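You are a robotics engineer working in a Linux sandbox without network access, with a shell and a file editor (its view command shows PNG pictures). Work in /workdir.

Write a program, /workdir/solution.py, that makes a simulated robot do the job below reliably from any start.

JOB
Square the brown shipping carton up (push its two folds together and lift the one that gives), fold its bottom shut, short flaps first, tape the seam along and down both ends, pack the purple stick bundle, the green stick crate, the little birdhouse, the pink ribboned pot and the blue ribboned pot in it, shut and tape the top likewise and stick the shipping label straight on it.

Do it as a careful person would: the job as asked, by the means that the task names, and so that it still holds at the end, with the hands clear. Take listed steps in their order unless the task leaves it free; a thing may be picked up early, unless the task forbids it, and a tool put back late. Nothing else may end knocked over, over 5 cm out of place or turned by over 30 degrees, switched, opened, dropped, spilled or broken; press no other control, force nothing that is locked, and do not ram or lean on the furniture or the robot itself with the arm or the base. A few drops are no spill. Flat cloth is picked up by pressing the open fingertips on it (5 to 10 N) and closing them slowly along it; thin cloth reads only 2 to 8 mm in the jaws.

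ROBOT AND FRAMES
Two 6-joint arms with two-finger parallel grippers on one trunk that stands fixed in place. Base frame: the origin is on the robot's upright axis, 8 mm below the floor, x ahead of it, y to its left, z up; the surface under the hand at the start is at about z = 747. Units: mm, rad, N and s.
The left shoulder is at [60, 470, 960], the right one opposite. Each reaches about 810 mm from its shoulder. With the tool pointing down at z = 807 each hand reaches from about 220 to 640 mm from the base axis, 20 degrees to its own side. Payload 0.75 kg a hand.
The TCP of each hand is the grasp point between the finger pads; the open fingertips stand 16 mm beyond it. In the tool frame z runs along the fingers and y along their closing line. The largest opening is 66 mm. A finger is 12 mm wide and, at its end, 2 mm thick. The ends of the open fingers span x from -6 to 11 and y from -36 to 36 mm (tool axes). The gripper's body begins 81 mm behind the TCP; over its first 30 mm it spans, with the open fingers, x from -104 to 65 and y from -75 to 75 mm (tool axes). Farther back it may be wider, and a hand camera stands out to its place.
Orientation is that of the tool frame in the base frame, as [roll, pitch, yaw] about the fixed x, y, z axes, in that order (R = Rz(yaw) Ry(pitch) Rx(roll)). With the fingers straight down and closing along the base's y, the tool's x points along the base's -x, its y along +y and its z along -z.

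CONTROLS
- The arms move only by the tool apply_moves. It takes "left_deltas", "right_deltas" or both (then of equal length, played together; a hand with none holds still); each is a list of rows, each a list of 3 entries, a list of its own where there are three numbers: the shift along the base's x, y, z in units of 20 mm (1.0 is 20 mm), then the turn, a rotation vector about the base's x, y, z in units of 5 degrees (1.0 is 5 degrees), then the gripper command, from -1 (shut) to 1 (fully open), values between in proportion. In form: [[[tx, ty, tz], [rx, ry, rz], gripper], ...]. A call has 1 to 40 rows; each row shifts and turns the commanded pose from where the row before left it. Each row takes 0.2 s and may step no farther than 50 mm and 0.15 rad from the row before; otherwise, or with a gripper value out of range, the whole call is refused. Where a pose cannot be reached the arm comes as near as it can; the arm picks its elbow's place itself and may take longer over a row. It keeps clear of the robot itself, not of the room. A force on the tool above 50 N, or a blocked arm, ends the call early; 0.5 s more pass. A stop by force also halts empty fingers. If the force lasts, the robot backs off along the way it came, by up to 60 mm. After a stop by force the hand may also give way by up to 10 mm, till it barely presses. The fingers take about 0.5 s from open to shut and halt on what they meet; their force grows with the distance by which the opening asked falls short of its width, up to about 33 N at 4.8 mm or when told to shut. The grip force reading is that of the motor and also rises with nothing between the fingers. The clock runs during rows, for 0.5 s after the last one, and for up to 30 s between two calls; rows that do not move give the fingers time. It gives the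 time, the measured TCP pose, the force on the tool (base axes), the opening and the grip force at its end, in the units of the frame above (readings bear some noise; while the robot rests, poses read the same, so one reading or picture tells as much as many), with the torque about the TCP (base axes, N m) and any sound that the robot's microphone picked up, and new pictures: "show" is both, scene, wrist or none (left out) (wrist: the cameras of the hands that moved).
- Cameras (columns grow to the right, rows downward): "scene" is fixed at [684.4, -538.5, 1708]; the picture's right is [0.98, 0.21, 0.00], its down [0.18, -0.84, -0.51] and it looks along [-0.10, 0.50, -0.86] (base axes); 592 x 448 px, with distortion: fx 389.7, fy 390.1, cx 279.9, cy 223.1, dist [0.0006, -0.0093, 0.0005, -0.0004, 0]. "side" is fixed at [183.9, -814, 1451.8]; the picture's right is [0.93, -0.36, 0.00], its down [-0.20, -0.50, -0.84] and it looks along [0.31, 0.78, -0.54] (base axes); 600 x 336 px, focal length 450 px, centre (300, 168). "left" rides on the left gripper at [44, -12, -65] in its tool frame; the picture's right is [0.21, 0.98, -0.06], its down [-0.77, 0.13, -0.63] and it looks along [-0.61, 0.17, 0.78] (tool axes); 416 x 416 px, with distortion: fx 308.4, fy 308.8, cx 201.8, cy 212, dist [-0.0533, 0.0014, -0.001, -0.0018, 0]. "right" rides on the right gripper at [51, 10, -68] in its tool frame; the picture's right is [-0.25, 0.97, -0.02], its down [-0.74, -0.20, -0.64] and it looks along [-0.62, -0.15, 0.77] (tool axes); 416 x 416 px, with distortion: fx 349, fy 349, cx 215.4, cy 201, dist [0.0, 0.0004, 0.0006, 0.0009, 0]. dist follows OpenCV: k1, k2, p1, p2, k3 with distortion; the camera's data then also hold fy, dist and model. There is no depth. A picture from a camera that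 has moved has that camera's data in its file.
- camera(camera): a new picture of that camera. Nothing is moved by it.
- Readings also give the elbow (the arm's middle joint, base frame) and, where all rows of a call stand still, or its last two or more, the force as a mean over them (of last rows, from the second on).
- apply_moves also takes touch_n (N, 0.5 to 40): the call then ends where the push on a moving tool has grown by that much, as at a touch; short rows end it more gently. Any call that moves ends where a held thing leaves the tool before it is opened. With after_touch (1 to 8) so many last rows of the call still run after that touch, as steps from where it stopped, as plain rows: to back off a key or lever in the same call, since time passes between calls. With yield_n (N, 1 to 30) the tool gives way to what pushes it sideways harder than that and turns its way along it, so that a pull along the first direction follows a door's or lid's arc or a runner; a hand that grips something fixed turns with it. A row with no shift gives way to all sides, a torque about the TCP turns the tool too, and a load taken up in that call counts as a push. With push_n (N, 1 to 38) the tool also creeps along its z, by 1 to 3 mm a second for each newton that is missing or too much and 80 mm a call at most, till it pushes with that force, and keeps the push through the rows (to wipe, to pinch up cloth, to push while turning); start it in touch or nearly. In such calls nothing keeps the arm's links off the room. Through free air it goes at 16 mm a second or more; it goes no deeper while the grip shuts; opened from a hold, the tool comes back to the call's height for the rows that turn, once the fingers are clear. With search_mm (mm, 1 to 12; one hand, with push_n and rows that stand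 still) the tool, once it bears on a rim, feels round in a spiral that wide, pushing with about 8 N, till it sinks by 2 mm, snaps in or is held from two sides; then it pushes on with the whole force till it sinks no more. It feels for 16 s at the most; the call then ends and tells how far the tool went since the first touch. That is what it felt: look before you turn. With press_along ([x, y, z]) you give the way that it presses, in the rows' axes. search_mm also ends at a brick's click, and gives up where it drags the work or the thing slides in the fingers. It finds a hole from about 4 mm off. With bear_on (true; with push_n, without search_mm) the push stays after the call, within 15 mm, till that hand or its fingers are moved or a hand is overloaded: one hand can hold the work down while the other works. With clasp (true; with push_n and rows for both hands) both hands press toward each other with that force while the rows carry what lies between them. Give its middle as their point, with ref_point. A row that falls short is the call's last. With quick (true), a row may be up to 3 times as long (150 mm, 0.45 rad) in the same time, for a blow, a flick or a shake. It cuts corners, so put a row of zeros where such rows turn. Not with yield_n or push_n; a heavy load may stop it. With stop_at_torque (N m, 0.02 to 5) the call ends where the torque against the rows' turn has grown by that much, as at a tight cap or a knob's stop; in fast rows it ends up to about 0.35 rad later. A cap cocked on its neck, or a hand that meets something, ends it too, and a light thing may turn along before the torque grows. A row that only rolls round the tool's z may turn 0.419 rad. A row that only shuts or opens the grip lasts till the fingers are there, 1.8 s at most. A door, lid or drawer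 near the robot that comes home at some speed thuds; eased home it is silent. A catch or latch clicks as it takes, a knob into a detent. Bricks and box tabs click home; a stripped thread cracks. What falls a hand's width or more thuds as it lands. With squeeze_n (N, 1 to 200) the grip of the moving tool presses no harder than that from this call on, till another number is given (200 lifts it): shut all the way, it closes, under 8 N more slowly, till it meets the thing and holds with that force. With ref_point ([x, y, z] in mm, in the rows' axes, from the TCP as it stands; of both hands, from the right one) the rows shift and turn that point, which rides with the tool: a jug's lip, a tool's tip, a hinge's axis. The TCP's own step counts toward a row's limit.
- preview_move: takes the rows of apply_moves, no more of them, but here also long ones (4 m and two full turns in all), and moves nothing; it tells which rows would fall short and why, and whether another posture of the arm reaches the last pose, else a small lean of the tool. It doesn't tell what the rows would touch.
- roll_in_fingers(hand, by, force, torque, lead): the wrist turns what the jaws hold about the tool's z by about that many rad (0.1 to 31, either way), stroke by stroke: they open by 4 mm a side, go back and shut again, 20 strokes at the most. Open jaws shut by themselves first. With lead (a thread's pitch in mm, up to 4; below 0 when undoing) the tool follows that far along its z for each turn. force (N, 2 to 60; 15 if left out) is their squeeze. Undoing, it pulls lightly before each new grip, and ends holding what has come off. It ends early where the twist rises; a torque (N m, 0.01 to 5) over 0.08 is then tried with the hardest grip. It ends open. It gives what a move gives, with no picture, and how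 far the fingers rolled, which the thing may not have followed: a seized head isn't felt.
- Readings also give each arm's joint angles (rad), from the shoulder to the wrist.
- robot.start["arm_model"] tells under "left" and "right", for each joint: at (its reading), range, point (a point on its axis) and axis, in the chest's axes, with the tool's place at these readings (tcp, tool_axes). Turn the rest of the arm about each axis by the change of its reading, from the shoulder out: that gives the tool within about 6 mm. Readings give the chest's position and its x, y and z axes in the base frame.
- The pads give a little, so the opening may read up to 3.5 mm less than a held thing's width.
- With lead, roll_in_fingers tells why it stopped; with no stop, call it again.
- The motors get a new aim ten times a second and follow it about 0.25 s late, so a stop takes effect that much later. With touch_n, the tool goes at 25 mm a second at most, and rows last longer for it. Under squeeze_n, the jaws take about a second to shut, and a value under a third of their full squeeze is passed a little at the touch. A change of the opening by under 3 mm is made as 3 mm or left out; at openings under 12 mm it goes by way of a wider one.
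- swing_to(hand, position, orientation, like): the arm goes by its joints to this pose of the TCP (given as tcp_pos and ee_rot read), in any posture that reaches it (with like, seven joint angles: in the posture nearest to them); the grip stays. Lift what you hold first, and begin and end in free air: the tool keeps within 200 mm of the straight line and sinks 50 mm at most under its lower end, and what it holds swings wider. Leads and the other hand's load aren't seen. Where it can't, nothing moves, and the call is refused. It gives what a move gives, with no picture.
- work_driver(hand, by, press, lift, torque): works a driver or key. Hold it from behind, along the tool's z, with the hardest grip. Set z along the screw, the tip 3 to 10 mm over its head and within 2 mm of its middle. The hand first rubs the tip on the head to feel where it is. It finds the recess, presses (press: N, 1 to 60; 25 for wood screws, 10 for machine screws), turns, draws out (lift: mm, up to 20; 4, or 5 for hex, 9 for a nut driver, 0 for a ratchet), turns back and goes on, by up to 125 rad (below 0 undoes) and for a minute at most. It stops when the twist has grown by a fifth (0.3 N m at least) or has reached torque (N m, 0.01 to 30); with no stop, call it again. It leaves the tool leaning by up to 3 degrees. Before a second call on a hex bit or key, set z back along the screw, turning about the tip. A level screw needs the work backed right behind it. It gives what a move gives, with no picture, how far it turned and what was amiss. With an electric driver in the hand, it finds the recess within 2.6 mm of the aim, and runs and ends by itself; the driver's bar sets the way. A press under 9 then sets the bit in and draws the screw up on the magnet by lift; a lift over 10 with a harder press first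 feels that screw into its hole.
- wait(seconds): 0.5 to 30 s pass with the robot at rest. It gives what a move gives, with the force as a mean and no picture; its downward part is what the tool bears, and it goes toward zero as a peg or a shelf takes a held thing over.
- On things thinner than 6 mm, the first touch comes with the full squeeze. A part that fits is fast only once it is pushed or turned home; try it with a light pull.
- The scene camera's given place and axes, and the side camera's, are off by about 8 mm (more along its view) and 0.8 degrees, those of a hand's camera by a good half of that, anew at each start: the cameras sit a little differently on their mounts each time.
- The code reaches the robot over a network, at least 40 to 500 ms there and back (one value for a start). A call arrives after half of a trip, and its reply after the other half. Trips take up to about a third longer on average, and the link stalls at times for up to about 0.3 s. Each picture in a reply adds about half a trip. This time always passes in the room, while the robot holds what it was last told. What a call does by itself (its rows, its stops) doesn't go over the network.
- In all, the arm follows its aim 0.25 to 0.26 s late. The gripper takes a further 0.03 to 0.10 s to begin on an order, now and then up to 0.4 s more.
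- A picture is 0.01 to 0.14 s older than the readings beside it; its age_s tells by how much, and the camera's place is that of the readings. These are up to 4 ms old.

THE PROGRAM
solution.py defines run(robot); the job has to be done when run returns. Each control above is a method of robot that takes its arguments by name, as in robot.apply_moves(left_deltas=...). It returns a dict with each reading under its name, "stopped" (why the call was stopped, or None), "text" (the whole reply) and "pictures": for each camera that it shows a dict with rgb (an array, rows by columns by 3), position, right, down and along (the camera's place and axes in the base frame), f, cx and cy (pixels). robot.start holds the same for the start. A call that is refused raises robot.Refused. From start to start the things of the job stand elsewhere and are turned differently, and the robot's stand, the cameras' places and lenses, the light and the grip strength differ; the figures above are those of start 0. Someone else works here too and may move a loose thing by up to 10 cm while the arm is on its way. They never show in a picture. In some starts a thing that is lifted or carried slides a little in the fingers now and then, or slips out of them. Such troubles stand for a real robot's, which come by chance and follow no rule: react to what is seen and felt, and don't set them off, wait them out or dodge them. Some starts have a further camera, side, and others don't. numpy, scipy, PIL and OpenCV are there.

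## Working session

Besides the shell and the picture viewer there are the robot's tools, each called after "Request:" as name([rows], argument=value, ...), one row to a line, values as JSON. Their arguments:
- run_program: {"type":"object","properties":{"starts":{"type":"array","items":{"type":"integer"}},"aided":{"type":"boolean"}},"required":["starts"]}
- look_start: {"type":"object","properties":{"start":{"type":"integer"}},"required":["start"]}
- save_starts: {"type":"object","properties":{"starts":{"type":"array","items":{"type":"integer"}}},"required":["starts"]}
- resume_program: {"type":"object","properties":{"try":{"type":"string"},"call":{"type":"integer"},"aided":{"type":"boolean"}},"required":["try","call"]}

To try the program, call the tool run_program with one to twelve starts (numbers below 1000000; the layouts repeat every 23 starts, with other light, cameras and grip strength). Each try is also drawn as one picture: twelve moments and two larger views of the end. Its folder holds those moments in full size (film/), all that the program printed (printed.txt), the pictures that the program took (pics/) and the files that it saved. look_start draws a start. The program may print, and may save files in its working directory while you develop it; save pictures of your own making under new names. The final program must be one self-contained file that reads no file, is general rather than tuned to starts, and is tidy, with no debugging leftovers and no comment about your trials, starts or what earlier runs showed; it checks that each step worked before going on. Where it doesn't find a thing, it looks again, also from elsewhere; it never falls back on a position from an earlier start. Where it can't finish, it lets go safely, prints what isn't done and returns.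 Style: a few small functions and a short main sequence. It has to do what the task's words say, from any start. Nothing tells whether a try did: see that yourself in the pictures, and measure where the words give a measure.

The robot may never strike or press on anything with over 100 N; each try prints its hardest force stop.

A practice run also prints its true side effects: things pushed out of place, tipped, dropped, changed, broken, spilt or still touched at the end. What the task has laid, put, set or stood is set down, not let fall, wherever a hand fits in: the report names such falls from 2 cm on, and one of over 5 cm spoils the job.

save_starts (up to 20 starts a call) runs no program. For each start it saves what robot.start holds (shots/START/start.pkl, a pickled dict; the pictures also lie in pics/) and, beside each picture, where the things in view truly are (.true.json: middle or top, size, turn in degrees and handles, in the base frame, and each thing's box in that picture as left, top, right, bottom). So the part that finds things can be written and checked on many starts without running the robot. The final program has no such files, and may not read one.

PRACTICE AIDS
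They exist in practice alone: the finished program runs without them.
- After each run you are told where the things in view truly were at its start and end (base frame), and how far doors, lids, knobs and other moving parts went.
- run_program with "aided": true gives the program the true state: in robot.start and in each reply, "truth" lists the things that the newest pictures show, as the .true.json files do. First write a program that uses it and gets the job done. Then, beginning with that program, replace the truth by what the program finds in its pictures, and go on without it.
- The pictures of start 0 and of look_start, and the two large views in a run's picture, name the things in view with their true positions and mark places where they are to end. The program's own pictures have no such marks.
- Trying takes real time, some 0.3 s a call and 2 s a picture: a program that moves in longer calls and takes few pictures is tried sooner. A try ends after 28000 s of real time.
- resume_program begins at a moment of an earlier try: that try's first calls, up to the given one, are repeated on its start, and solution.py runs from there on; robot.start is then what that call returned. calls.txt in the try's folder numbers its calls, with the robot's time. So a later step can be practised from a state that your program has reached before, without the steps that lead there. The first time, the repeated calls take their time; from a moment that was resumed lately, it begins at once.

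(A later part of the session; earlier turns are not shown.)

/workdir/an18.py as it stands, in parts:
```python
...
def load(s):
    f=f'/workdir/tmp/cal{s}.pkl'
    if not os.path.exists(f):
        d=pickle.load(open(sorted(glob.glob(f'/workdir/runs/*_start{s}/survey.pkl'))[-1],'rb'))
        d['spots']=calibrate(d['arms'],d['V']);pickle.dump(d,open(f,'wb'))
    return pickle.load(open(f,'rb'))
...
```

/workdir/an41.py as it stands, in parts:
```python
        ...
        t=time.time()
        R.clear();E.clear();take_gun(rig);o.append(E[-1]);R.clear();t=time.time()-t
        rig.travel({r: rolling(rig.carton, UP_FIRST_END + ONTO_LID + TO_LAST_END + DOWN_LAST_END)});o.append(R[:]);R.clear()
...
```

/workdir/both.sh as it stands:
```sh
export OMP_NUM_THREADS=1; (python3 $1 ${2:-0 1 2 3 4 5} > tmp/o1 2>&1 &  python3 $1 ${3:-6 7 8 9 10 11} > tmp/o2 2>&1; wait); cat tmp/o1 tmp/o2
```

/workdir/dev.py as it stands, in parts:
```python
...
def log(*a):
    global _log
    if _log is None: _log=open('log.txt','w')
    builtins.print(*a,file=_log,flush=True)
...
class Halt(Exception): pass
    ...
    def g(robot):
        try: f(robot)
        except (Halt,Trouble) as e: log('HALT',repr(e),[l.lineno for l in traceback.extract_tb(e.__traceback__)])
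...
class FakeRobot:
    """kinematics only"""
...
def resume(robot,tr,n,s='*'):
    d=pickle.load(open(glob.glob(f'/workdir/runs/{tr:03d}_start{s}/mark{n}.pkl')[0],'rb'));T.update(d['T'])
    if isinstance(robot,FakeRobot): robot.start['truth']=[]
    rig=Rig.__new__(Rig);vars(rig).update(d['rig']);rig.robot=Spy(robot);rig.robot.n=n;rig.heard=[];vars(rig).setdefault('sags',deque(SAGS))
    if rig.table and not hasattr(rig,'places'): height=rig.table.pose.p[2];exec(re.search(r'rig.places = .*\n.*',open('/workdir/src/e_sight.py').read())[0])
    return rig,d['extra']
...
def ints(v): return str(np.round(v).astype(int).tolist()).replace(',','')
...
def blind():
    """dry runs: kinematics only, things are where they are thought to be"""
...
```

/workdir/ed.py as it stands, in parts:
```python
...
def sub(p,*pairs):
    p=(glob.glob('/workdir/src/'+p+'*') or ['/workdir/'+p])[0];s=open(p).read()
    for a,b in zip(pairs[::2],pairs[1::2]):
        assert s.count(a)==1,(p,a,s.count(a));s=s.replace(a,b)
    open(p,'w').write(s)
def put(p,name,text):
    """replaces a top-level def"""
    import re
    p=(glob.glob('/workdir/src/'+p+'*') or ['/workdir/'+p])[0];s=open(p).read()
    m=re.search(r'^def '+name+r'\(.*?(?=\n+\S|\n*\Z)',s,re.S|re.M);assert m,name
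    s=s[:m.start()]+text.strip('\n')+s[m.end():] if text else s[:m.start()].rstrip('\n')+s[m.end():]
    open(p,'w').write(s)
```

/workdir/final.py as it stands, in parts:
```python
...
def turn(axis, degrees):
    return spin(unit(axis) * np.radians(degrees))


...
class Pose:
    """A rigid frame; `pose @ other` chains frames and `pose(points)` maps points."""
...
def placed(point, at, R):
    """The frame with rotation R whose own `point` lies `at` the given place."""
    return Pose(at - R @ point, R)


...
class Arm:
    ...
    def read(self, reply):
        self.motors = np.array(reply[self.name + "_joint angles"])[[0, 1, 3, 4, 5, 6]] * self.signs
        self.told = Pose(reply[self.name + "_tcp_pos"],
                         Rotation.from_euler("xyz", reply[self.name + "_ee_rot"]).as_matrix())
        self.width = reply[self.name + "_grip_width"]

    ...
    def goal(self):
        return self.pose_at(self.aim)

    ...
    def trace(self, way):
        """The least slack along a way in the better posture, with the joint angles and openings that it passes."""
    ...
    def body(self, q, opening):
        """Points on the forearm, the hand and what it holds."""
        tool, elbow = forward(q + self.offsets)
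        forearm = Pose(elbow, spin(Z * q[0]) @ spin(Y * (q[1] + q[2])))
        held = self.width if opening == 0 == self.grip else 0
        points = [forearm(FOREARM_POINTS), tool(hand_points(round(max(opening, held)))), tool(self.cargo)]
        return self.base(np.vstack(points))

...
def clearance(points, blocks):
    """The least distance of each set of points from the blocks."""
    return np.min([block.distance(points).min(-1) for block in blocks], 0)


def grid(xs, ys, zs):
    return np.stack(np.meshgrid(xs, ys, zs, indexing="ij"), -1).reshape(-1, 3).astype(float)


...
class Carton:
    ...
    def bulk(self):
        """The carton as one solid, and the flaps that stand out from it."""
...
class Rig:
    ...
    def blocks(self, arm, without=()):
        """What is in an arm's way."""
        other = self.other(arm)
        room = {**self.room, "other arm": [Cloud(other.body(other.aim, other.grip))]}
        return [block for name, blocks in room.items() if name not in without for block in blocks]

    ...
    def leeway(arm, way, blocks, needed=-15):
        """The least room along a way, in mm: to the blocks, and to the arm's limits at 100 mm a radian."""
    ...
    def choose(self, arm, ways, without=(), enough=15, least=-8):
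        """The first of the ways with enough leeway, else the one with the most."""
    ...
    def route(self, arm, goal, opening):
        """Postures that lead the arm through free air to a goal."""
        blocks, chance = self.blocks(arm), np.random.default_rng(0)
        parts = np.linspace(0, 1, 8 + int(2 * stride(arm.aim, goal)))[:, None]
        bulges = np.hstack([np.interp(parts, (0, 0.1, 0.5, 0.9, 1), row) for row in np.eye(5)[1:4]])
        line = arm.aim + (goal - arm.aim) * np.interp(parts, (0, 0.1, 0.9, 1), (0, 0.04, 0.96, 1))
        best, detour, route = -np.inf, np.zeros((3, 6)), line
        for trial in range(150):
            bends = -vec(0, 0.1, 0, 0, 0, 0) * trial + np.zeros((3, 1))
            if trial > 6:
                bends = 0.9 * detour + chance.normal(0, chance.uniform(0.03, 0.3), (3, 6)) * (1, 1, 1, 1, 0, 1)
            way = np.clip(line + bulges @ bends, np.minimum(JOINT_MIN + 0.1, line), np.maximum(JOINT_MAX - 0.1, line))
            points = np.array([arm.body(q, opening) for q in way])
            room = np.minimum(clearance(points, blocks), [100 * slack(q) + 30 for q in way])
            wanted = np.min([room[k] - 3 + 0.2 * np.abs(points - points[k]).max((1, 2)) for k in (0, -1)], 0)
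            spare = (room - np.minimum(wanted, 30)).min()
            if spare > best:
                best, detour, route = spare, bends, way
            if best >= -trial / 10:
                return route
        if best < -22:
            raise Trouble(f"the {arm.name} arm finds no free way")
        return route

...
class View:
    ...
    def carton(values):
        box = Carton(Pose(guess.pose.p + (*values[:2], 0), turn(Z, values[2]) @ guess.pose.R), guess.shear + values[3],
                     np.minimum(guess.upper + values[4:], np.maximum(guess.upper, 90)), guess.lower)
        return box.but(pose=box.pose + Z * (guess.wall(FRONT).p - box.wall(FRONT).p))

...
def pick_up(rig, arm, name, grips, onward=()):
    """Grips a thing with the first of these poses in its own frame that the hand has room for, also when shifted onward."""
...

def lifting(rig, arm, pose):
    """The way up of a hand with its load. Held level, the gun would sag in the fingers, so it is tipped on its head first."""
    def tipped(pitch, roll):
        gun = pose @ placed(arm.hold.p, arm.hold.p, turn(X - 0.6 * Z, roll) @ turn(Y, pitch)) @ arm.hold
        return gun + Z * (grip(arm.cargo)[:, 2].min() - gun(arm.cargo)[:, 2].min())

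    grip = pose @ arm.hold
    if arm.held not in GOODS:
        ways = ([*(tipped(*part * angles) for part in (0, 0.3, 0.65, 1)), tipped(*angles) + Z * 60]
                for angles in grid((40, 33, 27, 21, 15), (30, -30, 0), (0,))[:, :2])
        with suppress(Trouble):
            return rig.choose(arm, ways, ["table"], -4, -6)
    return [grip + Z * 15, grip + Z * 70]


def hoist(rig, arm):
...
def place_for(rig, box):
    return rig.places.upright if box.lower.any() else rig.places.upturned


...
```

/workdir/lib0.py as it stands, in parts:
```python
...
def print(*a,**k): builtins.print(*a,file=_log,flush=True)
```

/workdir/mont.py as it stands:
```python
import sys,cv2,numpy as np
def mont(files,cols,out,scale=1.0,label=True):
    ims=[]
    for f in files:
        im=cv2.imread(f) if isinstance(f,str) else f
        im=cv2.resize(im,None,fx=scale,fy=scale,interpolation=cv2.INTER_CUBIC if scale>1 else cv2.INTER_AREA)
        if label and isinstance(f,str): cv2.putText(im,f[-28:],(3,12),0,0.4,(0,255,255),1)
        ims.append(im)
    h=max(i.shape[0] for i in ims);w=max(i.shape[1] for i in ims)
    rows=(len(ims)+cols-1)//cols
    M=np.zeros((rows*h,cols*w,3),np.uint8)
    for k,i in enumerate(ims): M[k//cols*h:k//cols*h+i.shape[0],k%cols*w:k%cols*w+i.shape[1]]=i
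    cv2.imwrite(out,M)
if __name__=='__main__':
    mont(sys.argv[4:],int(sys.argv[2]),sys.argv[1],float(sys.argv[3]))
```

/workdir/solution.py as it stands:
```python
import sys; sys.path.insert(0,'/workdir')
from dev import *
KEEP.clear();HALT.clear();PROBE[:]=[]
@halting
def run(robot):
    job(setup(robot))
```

```bash
cd /workdir && cat > an42.py <<'E'
from dev import *
import dev,re
blind()
for s in sys.argv[1:]:
    d=sorted(glob.glob(f'runs/1[12][15]_start{s}'))[-1];L=open(d+'/log.txt').read()
    n=int(re.search(r'mark (\d+) 3 ',L)[1])
    rig=resume(FakeRobot(1),int(d[5:8]),n,s)[0];dev.log=lambda *a:None
    arm=rig.right;pose=g=rig.things['tape gun'];o=[]
    rig.carton=rig.carton.but(pose=place_for(rig,rig.carton)@Pose((20,0,0),turn(Z,12)),upper=SHUT,shear=0);rig.room['carton']=rig.carton.bulk()
    pick_up(rig,arm,'tape gun',[GUN_GRIP])
    grip = pose @ arm.hold
    def tipped(pitch, roll):
        gun = pose @ placed(arm.hold.p, arm.hold.p, turn(Y, pitch)@turn(X, roll)) @ arm.hold
        return gun + Z * (grip(arm.cargo)[:, 2].min() - gun(arm.cargo)[:, 2].min())
    B=rig.blocks(arm,['table'])
    for roll in (65,50,30):
        o.append('| r%d'%roll)
        for pitch in (40,30,22,15):
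            angles=vec(pitch,roll)
            way=[*(tipped(*part * angles) for part in (0, 0.3, 0.65, 1)), tipped(*angles) + Z * 60]
            least,rows=arm.trace(way);c=clearance(np.vstack([arm.body(*row) for row in rows]),B)
            o.append('%d/%d'%(100*least,min(c,99)))
    print(s,ints(g.p[:2]),round(g.yaw),*o,ints(np.degrees(rows[-1][0])),flush=True)
E
sh both.sh an42.py "58 59 60 61 62 64 65 66 67 68 69" "70 71 72 73 74 75 76 77 78 79 80"
```

```text
58 [431 -465] 43 | r65 -25/26 -15/26 -6/26 0/26 | r50 -17/26 -3/26 7/26 17/26 | r30 0/27 15/27 27/27 29/27 [-8 28 88 6 98 130]
59 [457 -267] 4 | r65 -16/37 -34/37 -52/36 -58/35 | r50 -11/37 -17/37 -33/37 -48/36 | r30 -12/37 -7/37 -8/37 -18/37 [12 21 97 31 78 -178]
60 [380 -354] 6 | r65 -47/9 -57/9 -59/9 -50/9 | r50 -36/9 -48/10 -56/9 -66/9 | r30 -21/10 -28/10 -39/10 -50/10 [1 17 121 30 63 -202]
61 [480 -283] -9 | r65 -19/42 -19/34 -19/23 -19/16 | r50 -3/46 -19/42 -19/32 -19/26 | r30 0/46 5/46 -4/45 -14/41 [10 21 99 34 69 -174]
62 [425 -356] -10 | r65 -43/89 -53/89 -64/90 -71/90 | r50 -27/89 -43/89 -58/89 -55/90 | r30 -11/88 -18/89 -29/89 -39/89 [-1 11 115 36 68 -189]
64 [364 -330] -50 | r65 -72/32 -53/60 -76/58 -82/59 | r50 -29/62 -51/57 -65/61 -59/61 | r30 18/62 12/62 5/62 -5/60 [13 -10 142 48 34 -150]
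65 [427 -342] 0 | r65 -36/27 -54/27 -60/27 -66/27 | r50 -26/27 -38/27 -53/27 -53/27 | r30 -18/27 -18/27 -28/27 -39/27 [2 14 110 33 72 -189]
66 [424 -307] 3 | r65 -36/39 -54/39 -58/38 -63/37 | r50 -25/39 -37/39 -53/39 -52/38 | r30 -20/39 -17/39 -27/39 -38/39 [7 14 107 32 74 -189]
67 [423 -421] 53 | r65 -24/51 -14/52 -6/53 0/53 | r50 -15/50 -2/52 8/53 18/54 | r30 3/51 20/51 29/52 29/53 [-2 28 87 10 97 127]
68 [423 -339] -5 | r65 -13/64 -13/56 -13/46 -13/37 | r50 -13/67 -13/62 -13/54 -13/46 | r30 -10/68 -8/68 -13/66 -13/59 [2 12 113 -145 -69 -3]
69 [432 -356] 55 | r65 -29/56 -18/59 -10/60 -2/62 | r50 -23/55 -9/57 2/60 13/62 | r30 -8/54 0/55 9/57 22/60 [7 30 82 9 101 140]
70 [395 -409] 26 | r65 -29/21 -12/21 3/22 16/21 | r50 -29/22 -12/22 3/22 16/22 | r30 -27/22 -10/22 7/22 16/22 [-4 17 103 14 87 151]
71 [518 -330] 42 | r65 -51/8 -25/7 -15/5 -8/3 | r50 -45/8 -28/8 -12/7 -2/4 | r30 -45/8 -15/8 -6/8 6/8 [6 45 56 17 107 147]
72 [441 -305] -13 | r65 -26/33 -48/33 -67/31 -53/28 | r50 -5/33 -23/33 -39/32 -56/30 | r30 7/33 5/33 -3/33 -13/32 [6 11 112 40 63 -173]
73 [429 -389] -15 | r65 -45/22 -54/19 -66/18 -68/17 | r50 -28/25 -45/22 -55/21 -56/20 | r30 -11/28 -19/26 -30/24 -41/20 [-5 11 116 34 68 -189]
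74 [438 -317] -30 | r65 -12/74 -12/74 -12/70 -12/60 | r50 -12/74 -12/74 -12/74 -12/67 | r30 19/74 10/74 1/74 -7/74 [8 8 120 45 48 -166]
75 [391 -519] -28 | r65 -14/63 -14/63 -14/63 -14/63 | r50 -14/63 -14/63 -14/63 -14/63 | r30 -18/63 -14/63 -14/63 -14/63 [-29 6 123 -147 -70 -14]
76 [479 -295] -7 | r65 -12/42 -12/42 -12/42 -12/41 | r50 -5/42 -12/42 -12/42 -12/42 | r30 -1/42 2/42 -7/42 -12/42 [7 21 100 -143 -70 3]
77 [472 -361] -8 | r65 -14/7 -14/7 -14/7 -14/7 | r50 -14/7 -14/7 -14/7 -14/7 | r30 -13/7 -7/7 -14/7 -14/7 [-1 19 102 -146 -75 -3]
78 [459 -439] -18 | r65 -15/27 -14/31 -14/31 -14/31 | r50 -17/29 -14/31 -14/31 -14/31 | r30 -9/31 -9/31 -14/31 -14/31 [-13 15 109 -146 -74 -4]
79 [464 -327] -21 | r65 -24/48 -46/45 -66/38 -73/44 | r50 -1/51 -19/49 -35/43 -53/36 | r30 14/55 11/53 2/50 -6/45 [3 12 110 41 61 -168]
80 [435 -331] 49 | r65 -17/35 -7/35 1/36 8/36 | r50 -15/36 -2/36 8/36 22/36 | r30 -5/36 2/36 14/36 29/36 [10 30 84 10 98 137]
```

```bash
cd /workdir && for d in runs/0[89]*_start* runs/1*_start*; do awk -v d=$d '/grip tape gun/{f=1} /gun True/&&f{f=0; s=s" "$(NF-2); if($(NF-2)>4||$(NF-2)<-4)b=1} END{if(b)print d,s}' $d/log.txt 2>/dev/null; done | cut -c6-; grep -l "tipped" runs/*/solution.py | head -3; ls -la --time-style=full-iso src/ | head -20; git -C /workdir log --oneline 2>/dev/null | head -3
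```

```text
086_start13  -1 -6
086_start20  -35 -34 -33 -33
094_start25  -13 -34 -20 -10
094_start35  -5 -6 -4
094_start40  -47 -47 -43 -49
094_start44  -26 -26 -18 -19 -22
102_start40  -6
106_start52  -3 1 -1 -2 -8
121_start70  -4 -31 -26 -53 -55
runs/120_start83/solution.py
runs/120_start84/solution.py
total 120
drwxr-xr-x  2 agent agent  4096 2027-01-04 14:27:15.822706837 +0000 .
drwxr-xr-x 11 agent agent  4096 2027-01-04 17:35:49.739247713 +0000 ..
-rw-r--r--  1 agent agent 12461 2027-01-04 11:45:56.491248660 +0000 a_arm.py
-rw-r--r--  1 agent agent  5237 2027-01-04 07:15:00.796198292 +0000 b_shapes.py
-rw-r--r--  1 agent agent  8596 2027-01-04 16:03:58.579613045 +0000 c_rig.py
-rw-r--r--  1 agent agent  7137 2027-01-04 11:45:56.490557238 +0000 d_camera.py
-rw-r--r--  1 agent agent 15456 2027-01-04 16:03:58.582880399 +0000 e_sight.py
-rw-r--r--  1 agent agent  6885 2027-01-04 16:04:15.057221618 +0000 f_carry.py
-rw-r--r--  1 agent agent  8059 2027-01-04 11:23:21.430453825 +0000 g_square.py
-rw-r--r--  1 agent agent  7355 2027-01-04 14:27:15.822607766 +0000 h_fold.py
-rw-r--r--  1 agent agent  4861 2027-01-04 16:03:58.579052464 +0000 i_tape.py
-rw-r--r--  1 agent agent  3952 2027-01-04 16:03:58.577454241 +0000 j_pack.py
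-rw-r--r--  1 agent agent  3063 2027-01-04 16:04:24.876416940 +0000 k_label.py
-rw-r--r--  1 agent agent  6977 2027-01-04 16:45:39.161438616 +0000 l_clear.py
-rw-r--r--  1 agent agent  3003 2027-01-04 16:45:39.161786177 +0000 m_main.py
```

```bash
cd /workdir && cat ed.py | head -30 && cp -r src /tmp/src_121 && python3 - <<'E'
from ed import *
put('f_','lifting','''def lifting(rig, arm, pose):
    """The way up of a hand with its load. Held flat, the gun would sag in the fingers, so it is tipped on edge first."""
    def tipped(pitch, roll):
        gun = pose @ placed(arm.hold.p, arm.hold.p, turn(Y, pitch) @ turn(X, roll)) @ arm.hold
        return gun + Z * (grip(arm.cargo)[:, 2].min() - gun(arm.cargo)[:, 2].min())

    grip = pose @ arm.hold
    if arm.held not in GOODS:
        tips = grid((40, 30, 22, 15), (60, -60, 50, -50, 40, -40, 25, -25), (0,))[:, :2]
        ways = ([*(tipped(*part * angles) for part in (0, 0.2, 0.45, 0.7, 1)), tipped(*angles) + Z * 60]
                for angles in sorted(tips, key=lambda angles: np.cos(np.radians(angles)).prod()))
        with suppress(Trouble):
            return rig.choose(arm, ways, ["table"], -2, -6)
    return [grip + Z * 15, grip + Z * 70]
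''')
E
sed -i "s/o.append(E\[-1\]);/o.append(E[-1]);o.append(ints(np.degrees(r.aim)));o.append('z%d'%(r.body(r.aim,0)[:-len(r.cargo),2].min()-60-rig.table.pose.p[2]));/" an41.py; sh both.sh an41.py "58 59 60 61 62 64 65 66 67 68 69" "70 71 72 73 74 75 76 77 78 79 80"
```

```text
import glob
def sub(p,*pairs):
    p=(glob.glob('/workdir/src/'+p+'*') or ['/workdir/'+p])[0];s=open(p).read()
    for a,b in zip(pairs[::2],pairs[1::2]):
        assert s.count(a)==1,(p,a,s.count(a));s=s.replace(a,b)
    open(p,'w').write(s)
def put(p,name,text):
    """replaces a top-level def"""
    import re
    p=(glob.glob('/workdir/src/'+p+'*') or ['/workdir/'+p])[0];s=open(p).read()
    m=re.search(r'^def '+name+r'\(.*?(?=\n+\S|\n*\Z)',s,re.S|re.M);assert m,name
    s=s[:m.start()]+text.strip('\n')+s[m.end():] if text else s[:m.start()].rstrip('\n')+s[m.end():]
    open(p,'w').write(s)
58 12 [431 -465] 43 56 [-15 43 75 22 120 130] z75 [87, 24] 6 [24, 87] 0.1s
59 13 [457 -267] 4 87 [38 37 75 -28 106 -146] z77 [95, 25] 6 [23, 95] 0.1s
60 14 [380 -354] 6 49 [41 28 103 -38 103 -154] z86 [79, 27] 6 [24, 79] 0.1s
61 15 [480 -283] -9 67 [5 28 86 45 94 -162] z140 [69, 25] 6 [16, 69] 0.1s
62 16 [425 -356] -10 53 [33 36 86 -31 112 -150] z81 [79, 27] 6 [24, 79] 0.1s
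64 18 [364 -330] -50 49 [27 38 83 4 122 -121] z86 [100, 22] 6 [15, 100] 0.1s
65 19 [427 -342] 0 53 [37 35 90 -37 106 -151] z81 [76, 27] 6 [24, 76] 0.1s
66 20 [424 -307] 3 73 [40 31 89 -32 102 -148] z81 [86, 27] 6 [25, 86] 0.1s
67 21 [423 -421] 53 53 [-8 43 71 24 125 134] z92 [89, 24] 6 [24, 89] 0.1s
68 22 [423 -339] -5 53 [36 36 87 -33 111 -145] z81 [78, 27] 6 [24, 78] 0.1s
69 0 [432 -356] 55 56 [0 44 70 26 122 141] z75 [83, 24] 6 [24, 83] 0.1s
70 1 [395 -409] 26 53 [-13 28 97 31 107 150] z92 [77, 26] 6 [26, 77] 0.1s
71 2 [518 -330] 42 55 [34 36 82 -54 93 165] z105 [61, 18] 6 [17, 61] 0.1s
72 3 [441 -305] -13 64 [32 42 67 -18 122 -149] z97 [88, 29] 6 [26, 88] 0.1s
73 4 [429 -389] -15 53 [29 36 87 -33 112 -149] z81 [81, 26] 6 [23, 81] 0.1s
74 5 [438 -317] -30 53 [32 49 63 -16 124 -134] z81 [88, 30] 6 [27, 88] 0.1s
75 6 [391 -519] -28 49 [11 29 101 -32 107 -153] z86 [80, 26] 6 [23, 80] 0.1s
76 7 [479 -295] -7 67 [2 28 86 48 95 -163] z140 [71, 22] 6 [17, 71] 0.1s
77 8 [472 -361] -8 56 [32 41 78 -38 109 -146] z74 [75, 26] 6 [24, 75] 0.1s
78 9 [459 -439] -18 53 [21 37 84 -35 108 -148] z81 [76, 28] 6 [25, 76] 0.1s
79 10 [464 -327] -21 56 [31 47 64 -26 122 -137] z74 [80, 28] 6 [25, 80] 0.1s
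80 11 [435 -331] 49 53 [3 43 71 28 121 143] z92 [77, 25] 6 [25, 77] 0.1s
```

```bash
cd /workdir && python3 - <<'E'
from ed import *
sub('f_','''(40, 30, 22, 15), (60, -60, 50, -50, 40, -40, 25, -25)''','''(30, 22, 15, 8), (55, -55, 45, -45, 35, -35, 20, -20)''')
sub('c_','''        best, detour, route = -np.inf, np.zeros((3, 6)), line
''','''        if arm.held == "tape gun":  # the forearm rolls while the wrist is bent most, so that the gun stays on edge
            line += parts * (1 - parts) * (goal - arm.aim) * (0, 0, 0, 1, -1, 0) * np.sign(abs(arm.aim[4]) - abs(goal[4]))
        best, detour, route = -np.inf, np.zeros((3, 6)), line
''')
E
sh both.sh an41.py "58 59 60 61 62 64 65 66 67 68 69" "70 71 72 73 74 75 76 77 78 79 80"
```

```text
58 12 [431 -465] 43 61 [-13 41 73 17 122 136] z101 [61, 35] 6 [26, 61] 0.1s
59 13 [457 -267] 4 80 [40 38 74 -31 108 -145] z79 [80, 26] 6 [24, 80] 0.1s
60 14 [380 -354] 6 56 [39 27 102 -35 102 -155] z94 [56, 28] 6 [26, 67] 0.1s
61 15 [480 -283] -9 80 [36 46 62 -27 113 -145] z79 [80, 25] 6 [24, 80] 0.1s
62 16 [425 -356] -10 61 [32 35 87 -28 110 -150] z89 [61, 29] 6 [26, 61] 0.1s
64 18 [364 -330] -50 56 [26 36 85 6 118 -120] z94 [56, 37] 6 [18, 56] 0.1s
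65 19 [427 -342] 0 61 [36 33 90 -33 105 -151] z89 [61, 28] 6 [26, 61] 0.1s
66 20 [424 -307] 3 80 [39 29 89 -29 99 -149] z79 [80, 28] 6 [26, 80] 0.1s
67 21 [423 -421] 53 61 [-7 41 72 21 122 133] z101 [61, 35] 6 [26, 61] 0.1s
68 22 [423 -339] -5 61 [35 34 87 -29 109 -145] z89 [61, 29] 6 [26, 61] 0.1s
69 0 [432 -356] 55 65 [1 42 72 23 119 140] z85 [65, 36] 6 [26, 65] 0.1s
70 1 [395 -409] 26 61 [-11 26 96 28 105 151] z101 [61, 35] 6 [29, 61] 0.1s
71 2 [518 -330] 42 67 [-1 55 52 38 115 143] z66 [67, 34] 6 [26, 67] 0.1s
72 3 [441 -305] -13 61 [34 42 71 -23 119 -143] z89 [61, 31] 6 [28, 61] 0.1s
73 4 [429 -389] -15 61 [28 35 88 -30 110 -150] z89 [61, 27] 6 [25, 61] 0.1s
74 5 [438 -317] -30 61 [31 47 65 -13 121 -132] z89 [61, 31] 6 [29, 61] 0.1s
75 6 [391 -519] -28 56 [9 27 101 -29 106 -154] z94 [56, 28] 6 [25, 56] 0.1s
76 7 [479 -295] -7 65 [36 47 64 -31 114 -144] z83 [65, 31] 6 [28, 65] 0.1s
77 8 [472 -361] -8 65 [30 39 79 -35 107 -146] z83 [65, 28] 6 [25, 65] 0.1s
78 9 [459 -439] -18 61 [20 36 84 -32 106 -148] z89 [61, 30] 6 [27, 61] 0.1s
79 10 [464 -327] -21 61 [29 46 62 -21 124 -142] z89 [61, 30] 6 [27, 61] 0.1s
80 11 [435 -331] 49 61 [4 41 72 25 119 143] z101 [61, 34] 6 [28, 61] 0.1s
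```

```bash
cd /workdir && python3 - <<'E'
from ed import *
sub('f_','''            return rig.choose(arm, ways, ["table"], -2, -6)''','''            return rig.choose(arm, ways, ["table"], min(rig.leeway(arm, grip, rig.blocks(arm, ["table"])) - 3, 6), -6)''')
E
sh both.sh an41.py "58 59 60 61 62 64 65 66 67 68 69" "70 71 72 73 74 75 76 77 78 79 80"
```

```text
58 12 [431 -465] 43 65 [-14 41 76 19 117 129] z85 [65, 35] 6 [27, 65] 0.1s
59 13 [457 -267] 4 97 [38 32 82 -26 96 -140] z65 [97, 26] 6 [25, 97] 0.1s
60 14 [380 -354] 6 61 [40 25 105 -36 97 -147] z89 [61, 28] 6 [26, 61] 0.1s
61 15 [480 -283] -9 80 [36 46 62 -27 113 -145] z79 [80, 25] 6 [24, 80] 0.1s
62 16 [425 -356] -10 65 [33 33 90 -30 105 -144] z83 [65, 29] 6 [26, 65] 0.1s
64 18 [364 -330] -50 56 [26 36 85 6 118 -120] z94 [56, 37] 6 [18, 56] 0.1s
65 19 [427 -342] 0 65 [37 32 93 -35 100 -144] z83 [65, 28] 6 [26, 65] 0.1s
66 20 [424 -307] 3 80 [39 29 89 -29 99 -149] z79 [80, 28] 6 [26, 80] 0.1s
67 21 [423 -421] 53 65 [-8 41 75 22 117 127] z85 [65, 35] 6 [26, 65] 0.1s
68 22 [423 -339] -5 61 [35 34 87 -29 109 -145] z89 [61, 29] 6 [26, 61] 0.1s
69 0 [432 -356] 55 65 [1 42 72 23 119 140] z85 [65, 36] 6 [26, 65] 0.1s
70 1 [395 -409] 26 65 [-12 26 100 29 99 143] z85 [65, 35] 6 [29, 65] 0.1s
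71 2 [518 -330] 42 102 [24 34 77 -26 85 162] z75 [102, 19] 6 [17, 102] 0.2s
72 3 [441 -305] -13 76 [32 38 73 -16 113 -142] z87 [76, 31] 6 [28, 76] 0.1s
73 4 [429 -389] -15 65 [29 33 91 -31 106 -143] z83 [65, 27] 6 [25, 65] 0.1s
74 5 [438 -317] -30 65 [32 46 68 -15 117 -127] z83 [65, 31] 6 [29, 65] 0.1s
75 6 [391 -519] -28 61 [10 26 104 -31 101 -146] z89 [61, 28] 6 [25, 61] 0.1s
76 7 [479 -295] -7 80 [34 43 67 -24 108 -144] z79 [80, 31] 6 [28, 80] 0.1s
77 8 [472 -361] -8 65 [30 39 79 -35 107 -146] z83 [65, 28] 6 [25, 65] 0.1s
78 9 [459 -439] -18 65 [21 35 87 -33 102 -141] z83 [65, 29] 6 [27, 65] 0.1s
79 10 [464 -327] -21 65 [30 45 66 -23 119 -136] z83 [65, 30] 6 [27, 65] 0.1s
80 11 [435 -331] 49 61 [4 41 72 25 119 143] z101 [61, 34] 6 [28, 61] 0.1s
```

```bash
cd /workdir && python3 - <<'E'
from ed import *
sub('f_','''rig.blocks(arm, ["table"])) - 3, 6), -6)''','''rig.blocks(arm, ["table"])) - 5, 2), -6)''')
E
sed -i "s/o.append('z%d'%(r.body(r.aim,0)\[:-len(r.cargo),2\].min()-60-rig.table.pose.p\[2\]))/o.append('c%d'%clearance(r.body(r.aim,0)[:-len(r.cargo)]-Z*60,rig.blocks(r,['table'])))/" an41.py; sh both.sh an41.py "58 59 60 61 62 64 65 66 67 68 69" "70 71 72 73 74 75 76 77 78 79 80" | awk '{printf "%s:%s %s %s; ",$1,$6,$13,$14}'; cat src/j_pack.py; grep -n "stow\|berth\|tilt" runs/121_start74/log.txt | cut -c1-150
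```

```text
58:61 c105 [61,; 59:93 c5 [93,; 60:61 c31 [61,; 61:80 c13 [80,; 62:65 c21 [65,; 64:56 c45 [56,; 65:61 c10 [61,; 66:80 c19 [80,; 67:61 c63 [61,; 68:61 c13 [61,; 69:65 c72 [65,; 70:61 c112 [61,; 71:82 c67 [82,; 72:61 c5 [61,; 73:65 c51 [65,; 74:61 c14 [61,; 75:61 c136 [61,; 76:65 c5 [65,; 77:65 c39 [65,; 78:61 c97 [61,; 79:65 c19 [65,; 80:61 c114 [61,; 

# ---------------------------------------------------------------- packing

Berth = namedtuple("Berth", "arm tilt pose room points")
FLOOR = -RIM + CARD / 2


def berths(rig, box, name, gone):
    """Where in the carton a good could be set down, by which arm and with which tilt of the hand."""
    block, found = THINGS[name].blocks[0], []
    spots = grid(np.linspace(-48, 48, 9), np.linspace(-84, 84, 15), (FLOOR,))
    lining = box.but(pose=Pose()).lining()
    for arm, tilt in product(rig.arms, TILTS):
        leeway = access(rig, arm, name, rig.things[name], tilt, rig.blocks(arm, (name, "other arm", *gone))) + 7
        grip = holding(name, tilt)
        shape = np.vstack([block.outline(-0.5), grip(hand_points(2 * block.half[1] + 12))])
        lowest = shape[np.argsort(shape[:, 2])[:70]]
        for R in [turn(Z, yaw) for yaw in range(0, 360, 15)] if leeway > 2 else ():
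            wrists = box.pose(spots + R @ grip(-Z * HAND)) + Z * 100 - arm.mount
            room = np.minimum((REACH - np.linalg.norm(wrists, axis=1)) * 0.7, leeway)
            room = np.minimum(room, clearance(spots[:, None] + shape @ R.T, lining))
            found += [Berth(arm, tilt, Pose(spots[k], R), room[k], spots[k] + lowest @ R.T)
                      for k in np.flatnonzero(room > 2)]
    return found


def arranged(options, placed_last, gap, chance):
    """A berth for each good in turn such that all keep this gap, or None."""
    left = {}
    for name, spots in options.items():
        room = clearance(np.array([spot.points for spot in spots]), placed_last) if placed_last else [gap] * len(spots)
        left[name] = [spot for spot, space in zip(spots, room) if min(space, spot.room) >= gap]
        if not left[name]:
            return None
    if not left:
        return {}
    name = next(iter(left))
    spots = left.pop(name)
    for k in chance.permutation(len(spots))[:3 + len(left)]:
        rest = arranged(left, solids(name, spots[k].pose), gap, chance)
        if rest is not None:
            return {name: spots[k], **rest}
    return None


def stowage(rig, box):
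    """The roomiest berths for the goods on the table, beside those that are packed."""
    names = [name for name in GOODS if name not in rig.packed]
    options = {name: berths(rig, box, name, names[:k]) for k, name in enumerate(names)}
    packed = [block for item in rig.packed.items() for block in solids(*item)]
    for gap in np.arange(12, 1, -0.5) if all(options.values()) else ():
        plan = arranged(options, packed, gap, np.random.default_rng(int(2 * gap)))
        if plan is not None:
            log('stowage',gap,*[f'{b.arm.name[0]}{b.tilt}{ints([*b.pose.p[:2],b.pose.yaw])}' for b in plan.values()])
            return plan
    raise Trouble("the goods find no room in the carton")


def stow(rig, name, berth):
    arm = berth.arm
    pick_up(rig, arm, name, holds(name, berth.tilt))
    hoist(rig, arm)
    down = rig.carton.pose @ berth.pose @ holding(name, berth.tilt)
    above = down + Z * 185 + 40 * unit((arm.mount - down.p) * (X + Y))
    rig.travel({arm: [above, down + Z * 100, down]})
    clear = arm.aim
    rig.go(arm, down + Z * 100)
    rig.settle(arm)
    rig.go(arm, down + Z * 15, speed=80)
    rig.packed[name] = rig.carton.pose.inv @ lower(rig, arm, down, 12)
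    rig.go(arm, down + Z * 100, clear, speed=80);stowed_log(rig,arm,name)


def spread_flaps(rig):
    """Bends the flaps outward, out of the hands' way."""
    for sides, slants in (((LEFT, RIGHT), SLANTS), ((BACK, FRONT), (38, 45))):
        if rig.carton.upper[list(sides)].max() > SPREAD + 15:
            bend_flaps(rig, sides, spreading, slants, SPREAD)


def pack(rig):
    spread_flaps(rig)
    for name in GOODS:
        if name not in rig.packed:
            see(rig, name)
    for name, berth in stowage(rig, rig.carton).items():
        park(rig, rig.other(berth.arm))
        stow(rig, name, berth)
        see_carton(rig, rig.carton, rig.arms)
118:stowage 5.5 l-15[12 0 -60] l-30[-36 -48 -135] l-15[-12 84 90] l15[48 36 165] l-42[36 -84 -60]
124:   stowed True [2 1 12] tilt 0
131:   stowed True [1 -4 16] tilt 0
140:   stowed True [0 -3 31] tilt 0
148:   stowed True [5 -3 30] tilt 8
156:   stowed True [8 6 39] tilt 32
```

```bash
cd /workdir && sed -n 141,160p runs/121_start74/log.txt | cut -c1-150; sed -n 119,128p src/e_sight.py | cut -c1-200; ls runs/121_start74/pics | awk -F_ '$1>=760 && $1<=870' | tr '\n' ' '; sed -n 40,114p src/b_shapes.py
```

```text
771 box [370 -48 784] moved [-1 0] -0 shear 0 [-44 -38 -42 -41] 0.97 4
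     true bbf=90 lbf=90 fbf=90 rbf=90 lsr=7 btf=-42 ltf=-40 ftf=-42 rtf=-39 bw=92 walls off [-1 -1 -1] [-3 1 -1] [-5 4 -1] [-3 2 -1]
776 saw pink ribboned pot [445 330 731] 0 0.91 err [3 -1]
   closer 0.90 [0.7 0.6]
   lag [ 1.8 -0.1  0.7] centred -0.2
788 grip pink ribboned pot left 49.3
   unsettled 798 left [-1 1 -4] [0 6 -10 2 -7] [-1 -2 1 -2 -5] [0 -2 5 2 1] [0 3 2 0 1]
   stowed True [5 -3 30] tilt 8
820 box [370 -48 784] moved [0 0] 0 shear 0 [-44 -38 -42 -41] 0.97 4
     true bbf=90 lbf=90 fbf=90 rbf=90 lsr=7 btf=-42 ltf=-40 ftf=-42 rtf=-39 bw=92 walls off [-1 -1 -1] [-3 1 -1] [-5 4 -1] [-2 2 -1]
827 saw blue ribboned pot [410 406 731] 1 0.87 err [7 2]
   closer 0.78 [-1.6  0.3]
   lag [-0.3  1.1  0.5] centred 347.5
835 grip blue ribboned pot left 47.6
   unsettled 843 left [0 -2 4] [2 0 -1 -2 0] [0 1 1 1 2] [-1 -2 -4 1 0] [-1 -2 -3 4 -2]
   stowed True [8 6 39] tilt 32
871 box [371 -48 784] moved [0 0] 0 shear 0 [-44 -39 -42 -40] 0.96 4
     true bbf=90 lbf=90 fbf=90 rbf=90 lsr=7 btf=-42 ltf=-40 ftf=-42 rtf=-39 bw=92 walls off [-1 -1 -1] [-3 1 -1] [-4 4 -1] [-2 2 -1]
== mark 871 6 packing it 493s clock 1922
879 near 0.93
    "green stick crate": Thing("green", [grid((x, 36), (y, 22), (4, 31)) * (end, end, 1) for x, y in ((-36, 13), (27, -22))
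                                         for end in (1, -1)], 180, upright(74, 48, 32), (40, 54)),
    "little birdhouse": Thing("green", [np.vstack([grid((0,), (-23, 23), (62,)), grid((x,), (-23, 23), (42,))])
                                        for x in (-23, 23)], 180, upright(50, 48, 62), (30, 56)),
    "pink ribboned pot": Thing("pink", [disc(0, 0, 57, 21)], 1, upright(50, 50, 61, radius=24), (40, 55)),
    "blue ribboned pot": Thing("blue", [disc(0, 0, 57, 21)], 1, upright(50, 50, 61, radius=24), (40, 55))}


# Where the carton is worked on; there the arms have the reach and the strength for it.
Places = namedtuple("Places", "upturned lying upright")
762_right.json 762_right.png 767_right.json 767_right.png 774_left.json 774_left.png 785_left.json 785_left.png 792_left.json 792_left.png 811_left.json 811_left.png 819_left.json 819_left.png 824_left.json 824_left.png 828_right.json 828_right.png 831_right.json 831_right.png 836_left.json 836_left.png 841_left.json 841_left.png 845_left.json 845_left.png 864_left.json 864_left.png 868_left.json 868_left.png 
    def distance(self, points):
        return self.tree.query(points, distance_upper_bound=70)[0] - 20


def clearance(points, blocks):
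    """The least distance of each set of points from the blocks."""
    return np.min([block.distance(points).min(-1) for block in blocks], 0)


def grid(xs, ys, zs):
    return np.stack(np.meshgrid(xs, ys, zs, indexing="ij"), -1).reshape(-1, 3).astype(float)


FOREARM_POINTS = grid((-25, 25), (-30, 30), np.linspace(30, 300, 8))


def finger_points(opening, side):
    widths = [(z, np.interp(z, (-48, 16), (27, 6)), np.interp(z, (-48, 16), (26, 3))) for z in (16, 6, -6, -20, -34, -48, -65)]
    return np.vstack([grid((-half, 0, half), side * (opening / 2 + vec(0, thick)), (z,)) for z, half, thick in widths])


@lru_cache
def hand_points(opening):
    """Points on the fingers, their rail, both cameras and the wrist, in the tool frame."""
    parts = [grid((-18, 22), np.linspace(-76, 76, 7), (-81, -103)), grid((50, 65), (-18, 18), (-75, -95)),
             grid((-60, -85, -110), (-25, 0, 25), (-102, -143)), grid((-35, 0, 35), (-35, 0, 35), (-130, -165, -200))]
    return np.vstack(parts + [finger_points(opening, side) for side in (1, -1)])


class Carton:
    """The tube about its middle: x to the back wall, y to the left one, z to the upper flaps.

    Shear and flap angles are in degrees; a flap counts inward from the plane of its wall."""

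    def __init__(self, pose, shear=0, upper=(0, 0, 0, 0), lower=(0, 0, 0, 0)):
        self.pose, self.shear, self.upper, self.lower = pose, shear, np.array(upper, float), np.array(lower, float)

    def but(self, **changes):
        return Carton(**{**vars(self), **changes})

    def wall(self, side):
        """The middle of a wall, with x pointing out of the carton."""
        skew, R = turn(Z, -self.shear), turn(Z, 90 * side)
        if side in (BACK, FRONT):
            return self.pose @ Pose(skew @ R @ X * HALF_WIDTH, R)
        return self.pose @ Pose(R @ X * HALF_LENGTH, skew @ R)

    def flap(self, side, angle, end=1):
        """The middle of a flap's hinge, with z along the flap and x out of its outer face."""
        height = RIM + CARD * (side in (BACK, FRONT))
        return self.wall(side) @ Pose(Z * height * end, turn(X, 90 - 90 * end) @ turn(Y, -angle))

    def panels(self):
        """The corners of each wall and flap."""
        panels = []
        for side, half in enumerate((HALF_LENGTH, HALF_WIDTH) * 2):
            flap = grid((-1, 1), (3 - half, half - 3), (0, 84 + CARD * (side % 2)))
            panels += [self.wall(side)(grid((-1, 1), (-half, half), (-50, 50))),
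                       self.flap(side, self.upper[side])(flap), self.flap(side, self.lower[side], -1)(flap)]
        return panels

    def bulk(self):
        """The carton as one solid, and the flaps that stand out from it."""
        top, foot = (max(LID, RIM + 89 * np.cos(np.radians(angles)).max()) for angles in (self.upper, self.lower))
        skew = 2 * HALF_WIDTH * abs(np.sin(np.radians(self.shear)))
        size = (2 * HALF_WIDTH + CARD, 2 * HALF_LENGTH + CARD + skew, top + foot)
        return [Block(self.pose @ Pose(Z * (top - foot) / 2), size)] + [
            Block(self.flap(side, angle) @ Pose((-15, 0, 44)), (34, 240 - 70 * (side % 2), 88))
            for side, angle in enumerate(self.upper) if angle < 0]

    def lining(self):
        """The walls and upper flaps, thickened outward, for work inside the carton."""
        return [Block(frame @ Pose((40 - CARD / 2, 0, middle)), (80, 240 - 70 * (side % 2), height)) for side in range(4)
                for frame, middle, height in ((self.wall(side), 0, 100), (self.flap(side, self.upper[side]), 44, 88))]
```

```bash
cd /workdir && ls runs/121_start74/pics/*.png | sed 's/.*\///' | awk -F_ '$1>=800 && $1<=885' | tr '\n' ' '; cd runs/121_start74/pics && python3 /workdir/mont.py /workdir/tmp/m.png 3 0.8 811_left.png 836_left.png 841_left.png 845_left.png 864_left.png 868_left.png; sed -n '835,856p' ../calls.txt | tr '\n' ';'
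```

```text
811_left.png 819_left.png 824_left.png 828_right.png 831_right.png 836_left.png 841_left.png 845_left.png 864_left.png 868_left.png 875_left.png 878_right.png 881_right.png 835 1848.6 s apply_moves;836 1850.4 s apply_moves;837 1857.1 s apply_moves;838 1858.5 s swing_to;839 1865.1 s apply_moves;840 1866.1 s apply_moves;841 1867.2 s apply_moves;842 1868.2 s apply_moves;843 1869.2 s apply_moves;844 1870.9 s apply_moves;845 1871.9 s apply_moves;846 1873.0 s apply_moves;847 1874.0 s apply_moves;848 1875.2 s apply_moves;849 1877.2 s apply_moves;850 1878.5 s apply_moves;851 1879.9 s apply_moves;852 1883.4 s apply_moves;853 1883.7 s camera;854 1891.8 s apply_moves;855 1892.8 s apply_moves;856 1893.8 s apply_moves;
```

View /workdir/tmp/m.png

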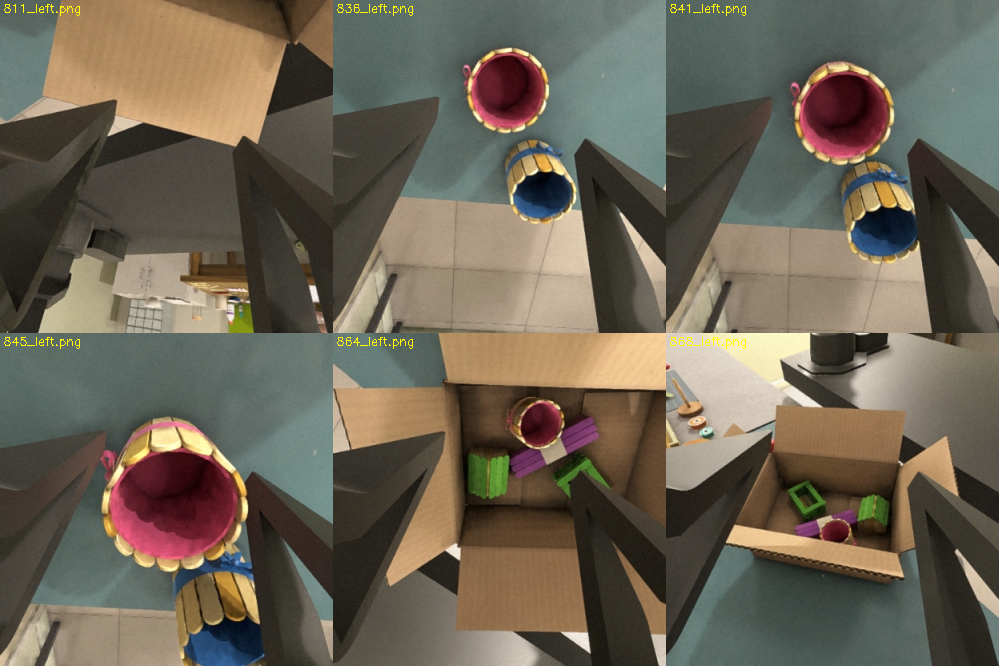

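```bash
cd /workdir/runs/121_start74/pics && F=$(ls *.png | awk -F_ '$1>=884 && $1<=945' | sort -n | tr '\n' ' '); echo $F; python3 /workdir/mont.py /workdir/tmp/m.png 4 0.7 $(echo $F | cut -d' ' -f1-8)
```

```text
889_left.png 893_left.png 896_left.png 915_left.png 921_left.png 927_left.png 930_right.png 933_right.png 940_left.png 942_right.png
```

View /workdir/tmp/m.png

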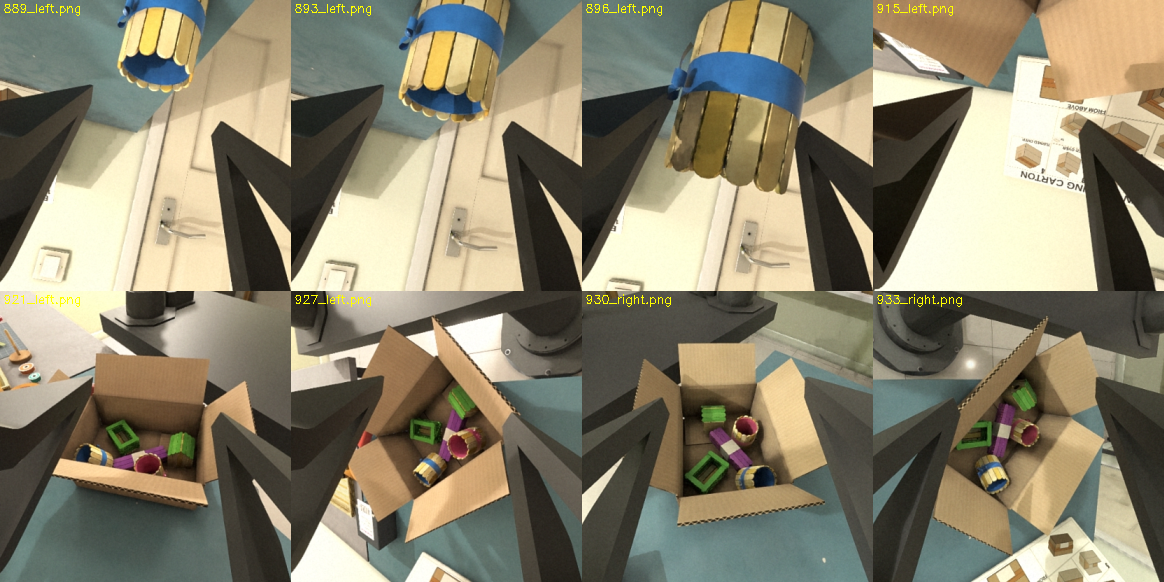

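```bash
cd /workdir && python3 - <<'E'
import glob,re,collections
C=collections.defaultdict(list)
for d in sorted(glob.glob('runs/1*_start*')):
    try: L=open(d+'/log.txt').read().split('\n')
    except: continue
    plan=[]
    for l in L:
        if l.startswith('stowage'): plan=re.findall(r'([lr])(-?\d+)\[(.*?)\]',l);gap=l.split()[1]
        if 'stowed' in l and plan:
            k=5-len(plan);p=plan.pop(0);t=l.split()[-1]
            t=int(t) if t!='None' else -1
            C[min(k,3),abs(int(p[1]))].append(t)
            if t>6: print(d[5:],k,p,gap,l.strip())
for k in sorted(C): print(k,len(C[k]),end='; ')
E
```

```text
106_start49 2 ('l', '-30', '48 36 0') 6.0 stowed True [3 -3 31] tilt 8
106_start56 2 ('l', '-42', '48 36 0') 5.5 stowed True [9 -1 30] tilt 8
106_start57 3 ('l', '-15', '48 36 -15') 7.5 stowed True [3 0 30] tilt 8
121_start72 2 ('l', '-42', '24 -84 -75') 5.5 stowed True [7 -8 39] tilt 31
121_start74 3 ('l', '15', '48 36 165') 5.5 stowed True [5 -3 30] tilt 8
121_start74 4 ('l', '-42', '36 -84 -60') 5.5 stowed True [8 6 39] tilt 32
(0, 0) 7; (0, 15) 16; (0, 30) 6; (0, 52) 1; (1, 0) 2; (1, 15) 4; (1, 30) 24; (2, 15) 20; (2, 30) 3; (2, 42) 7; (3, 15) 19; (3, 30) 17; (3, 42) 21; (3, 52) 2; 
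```

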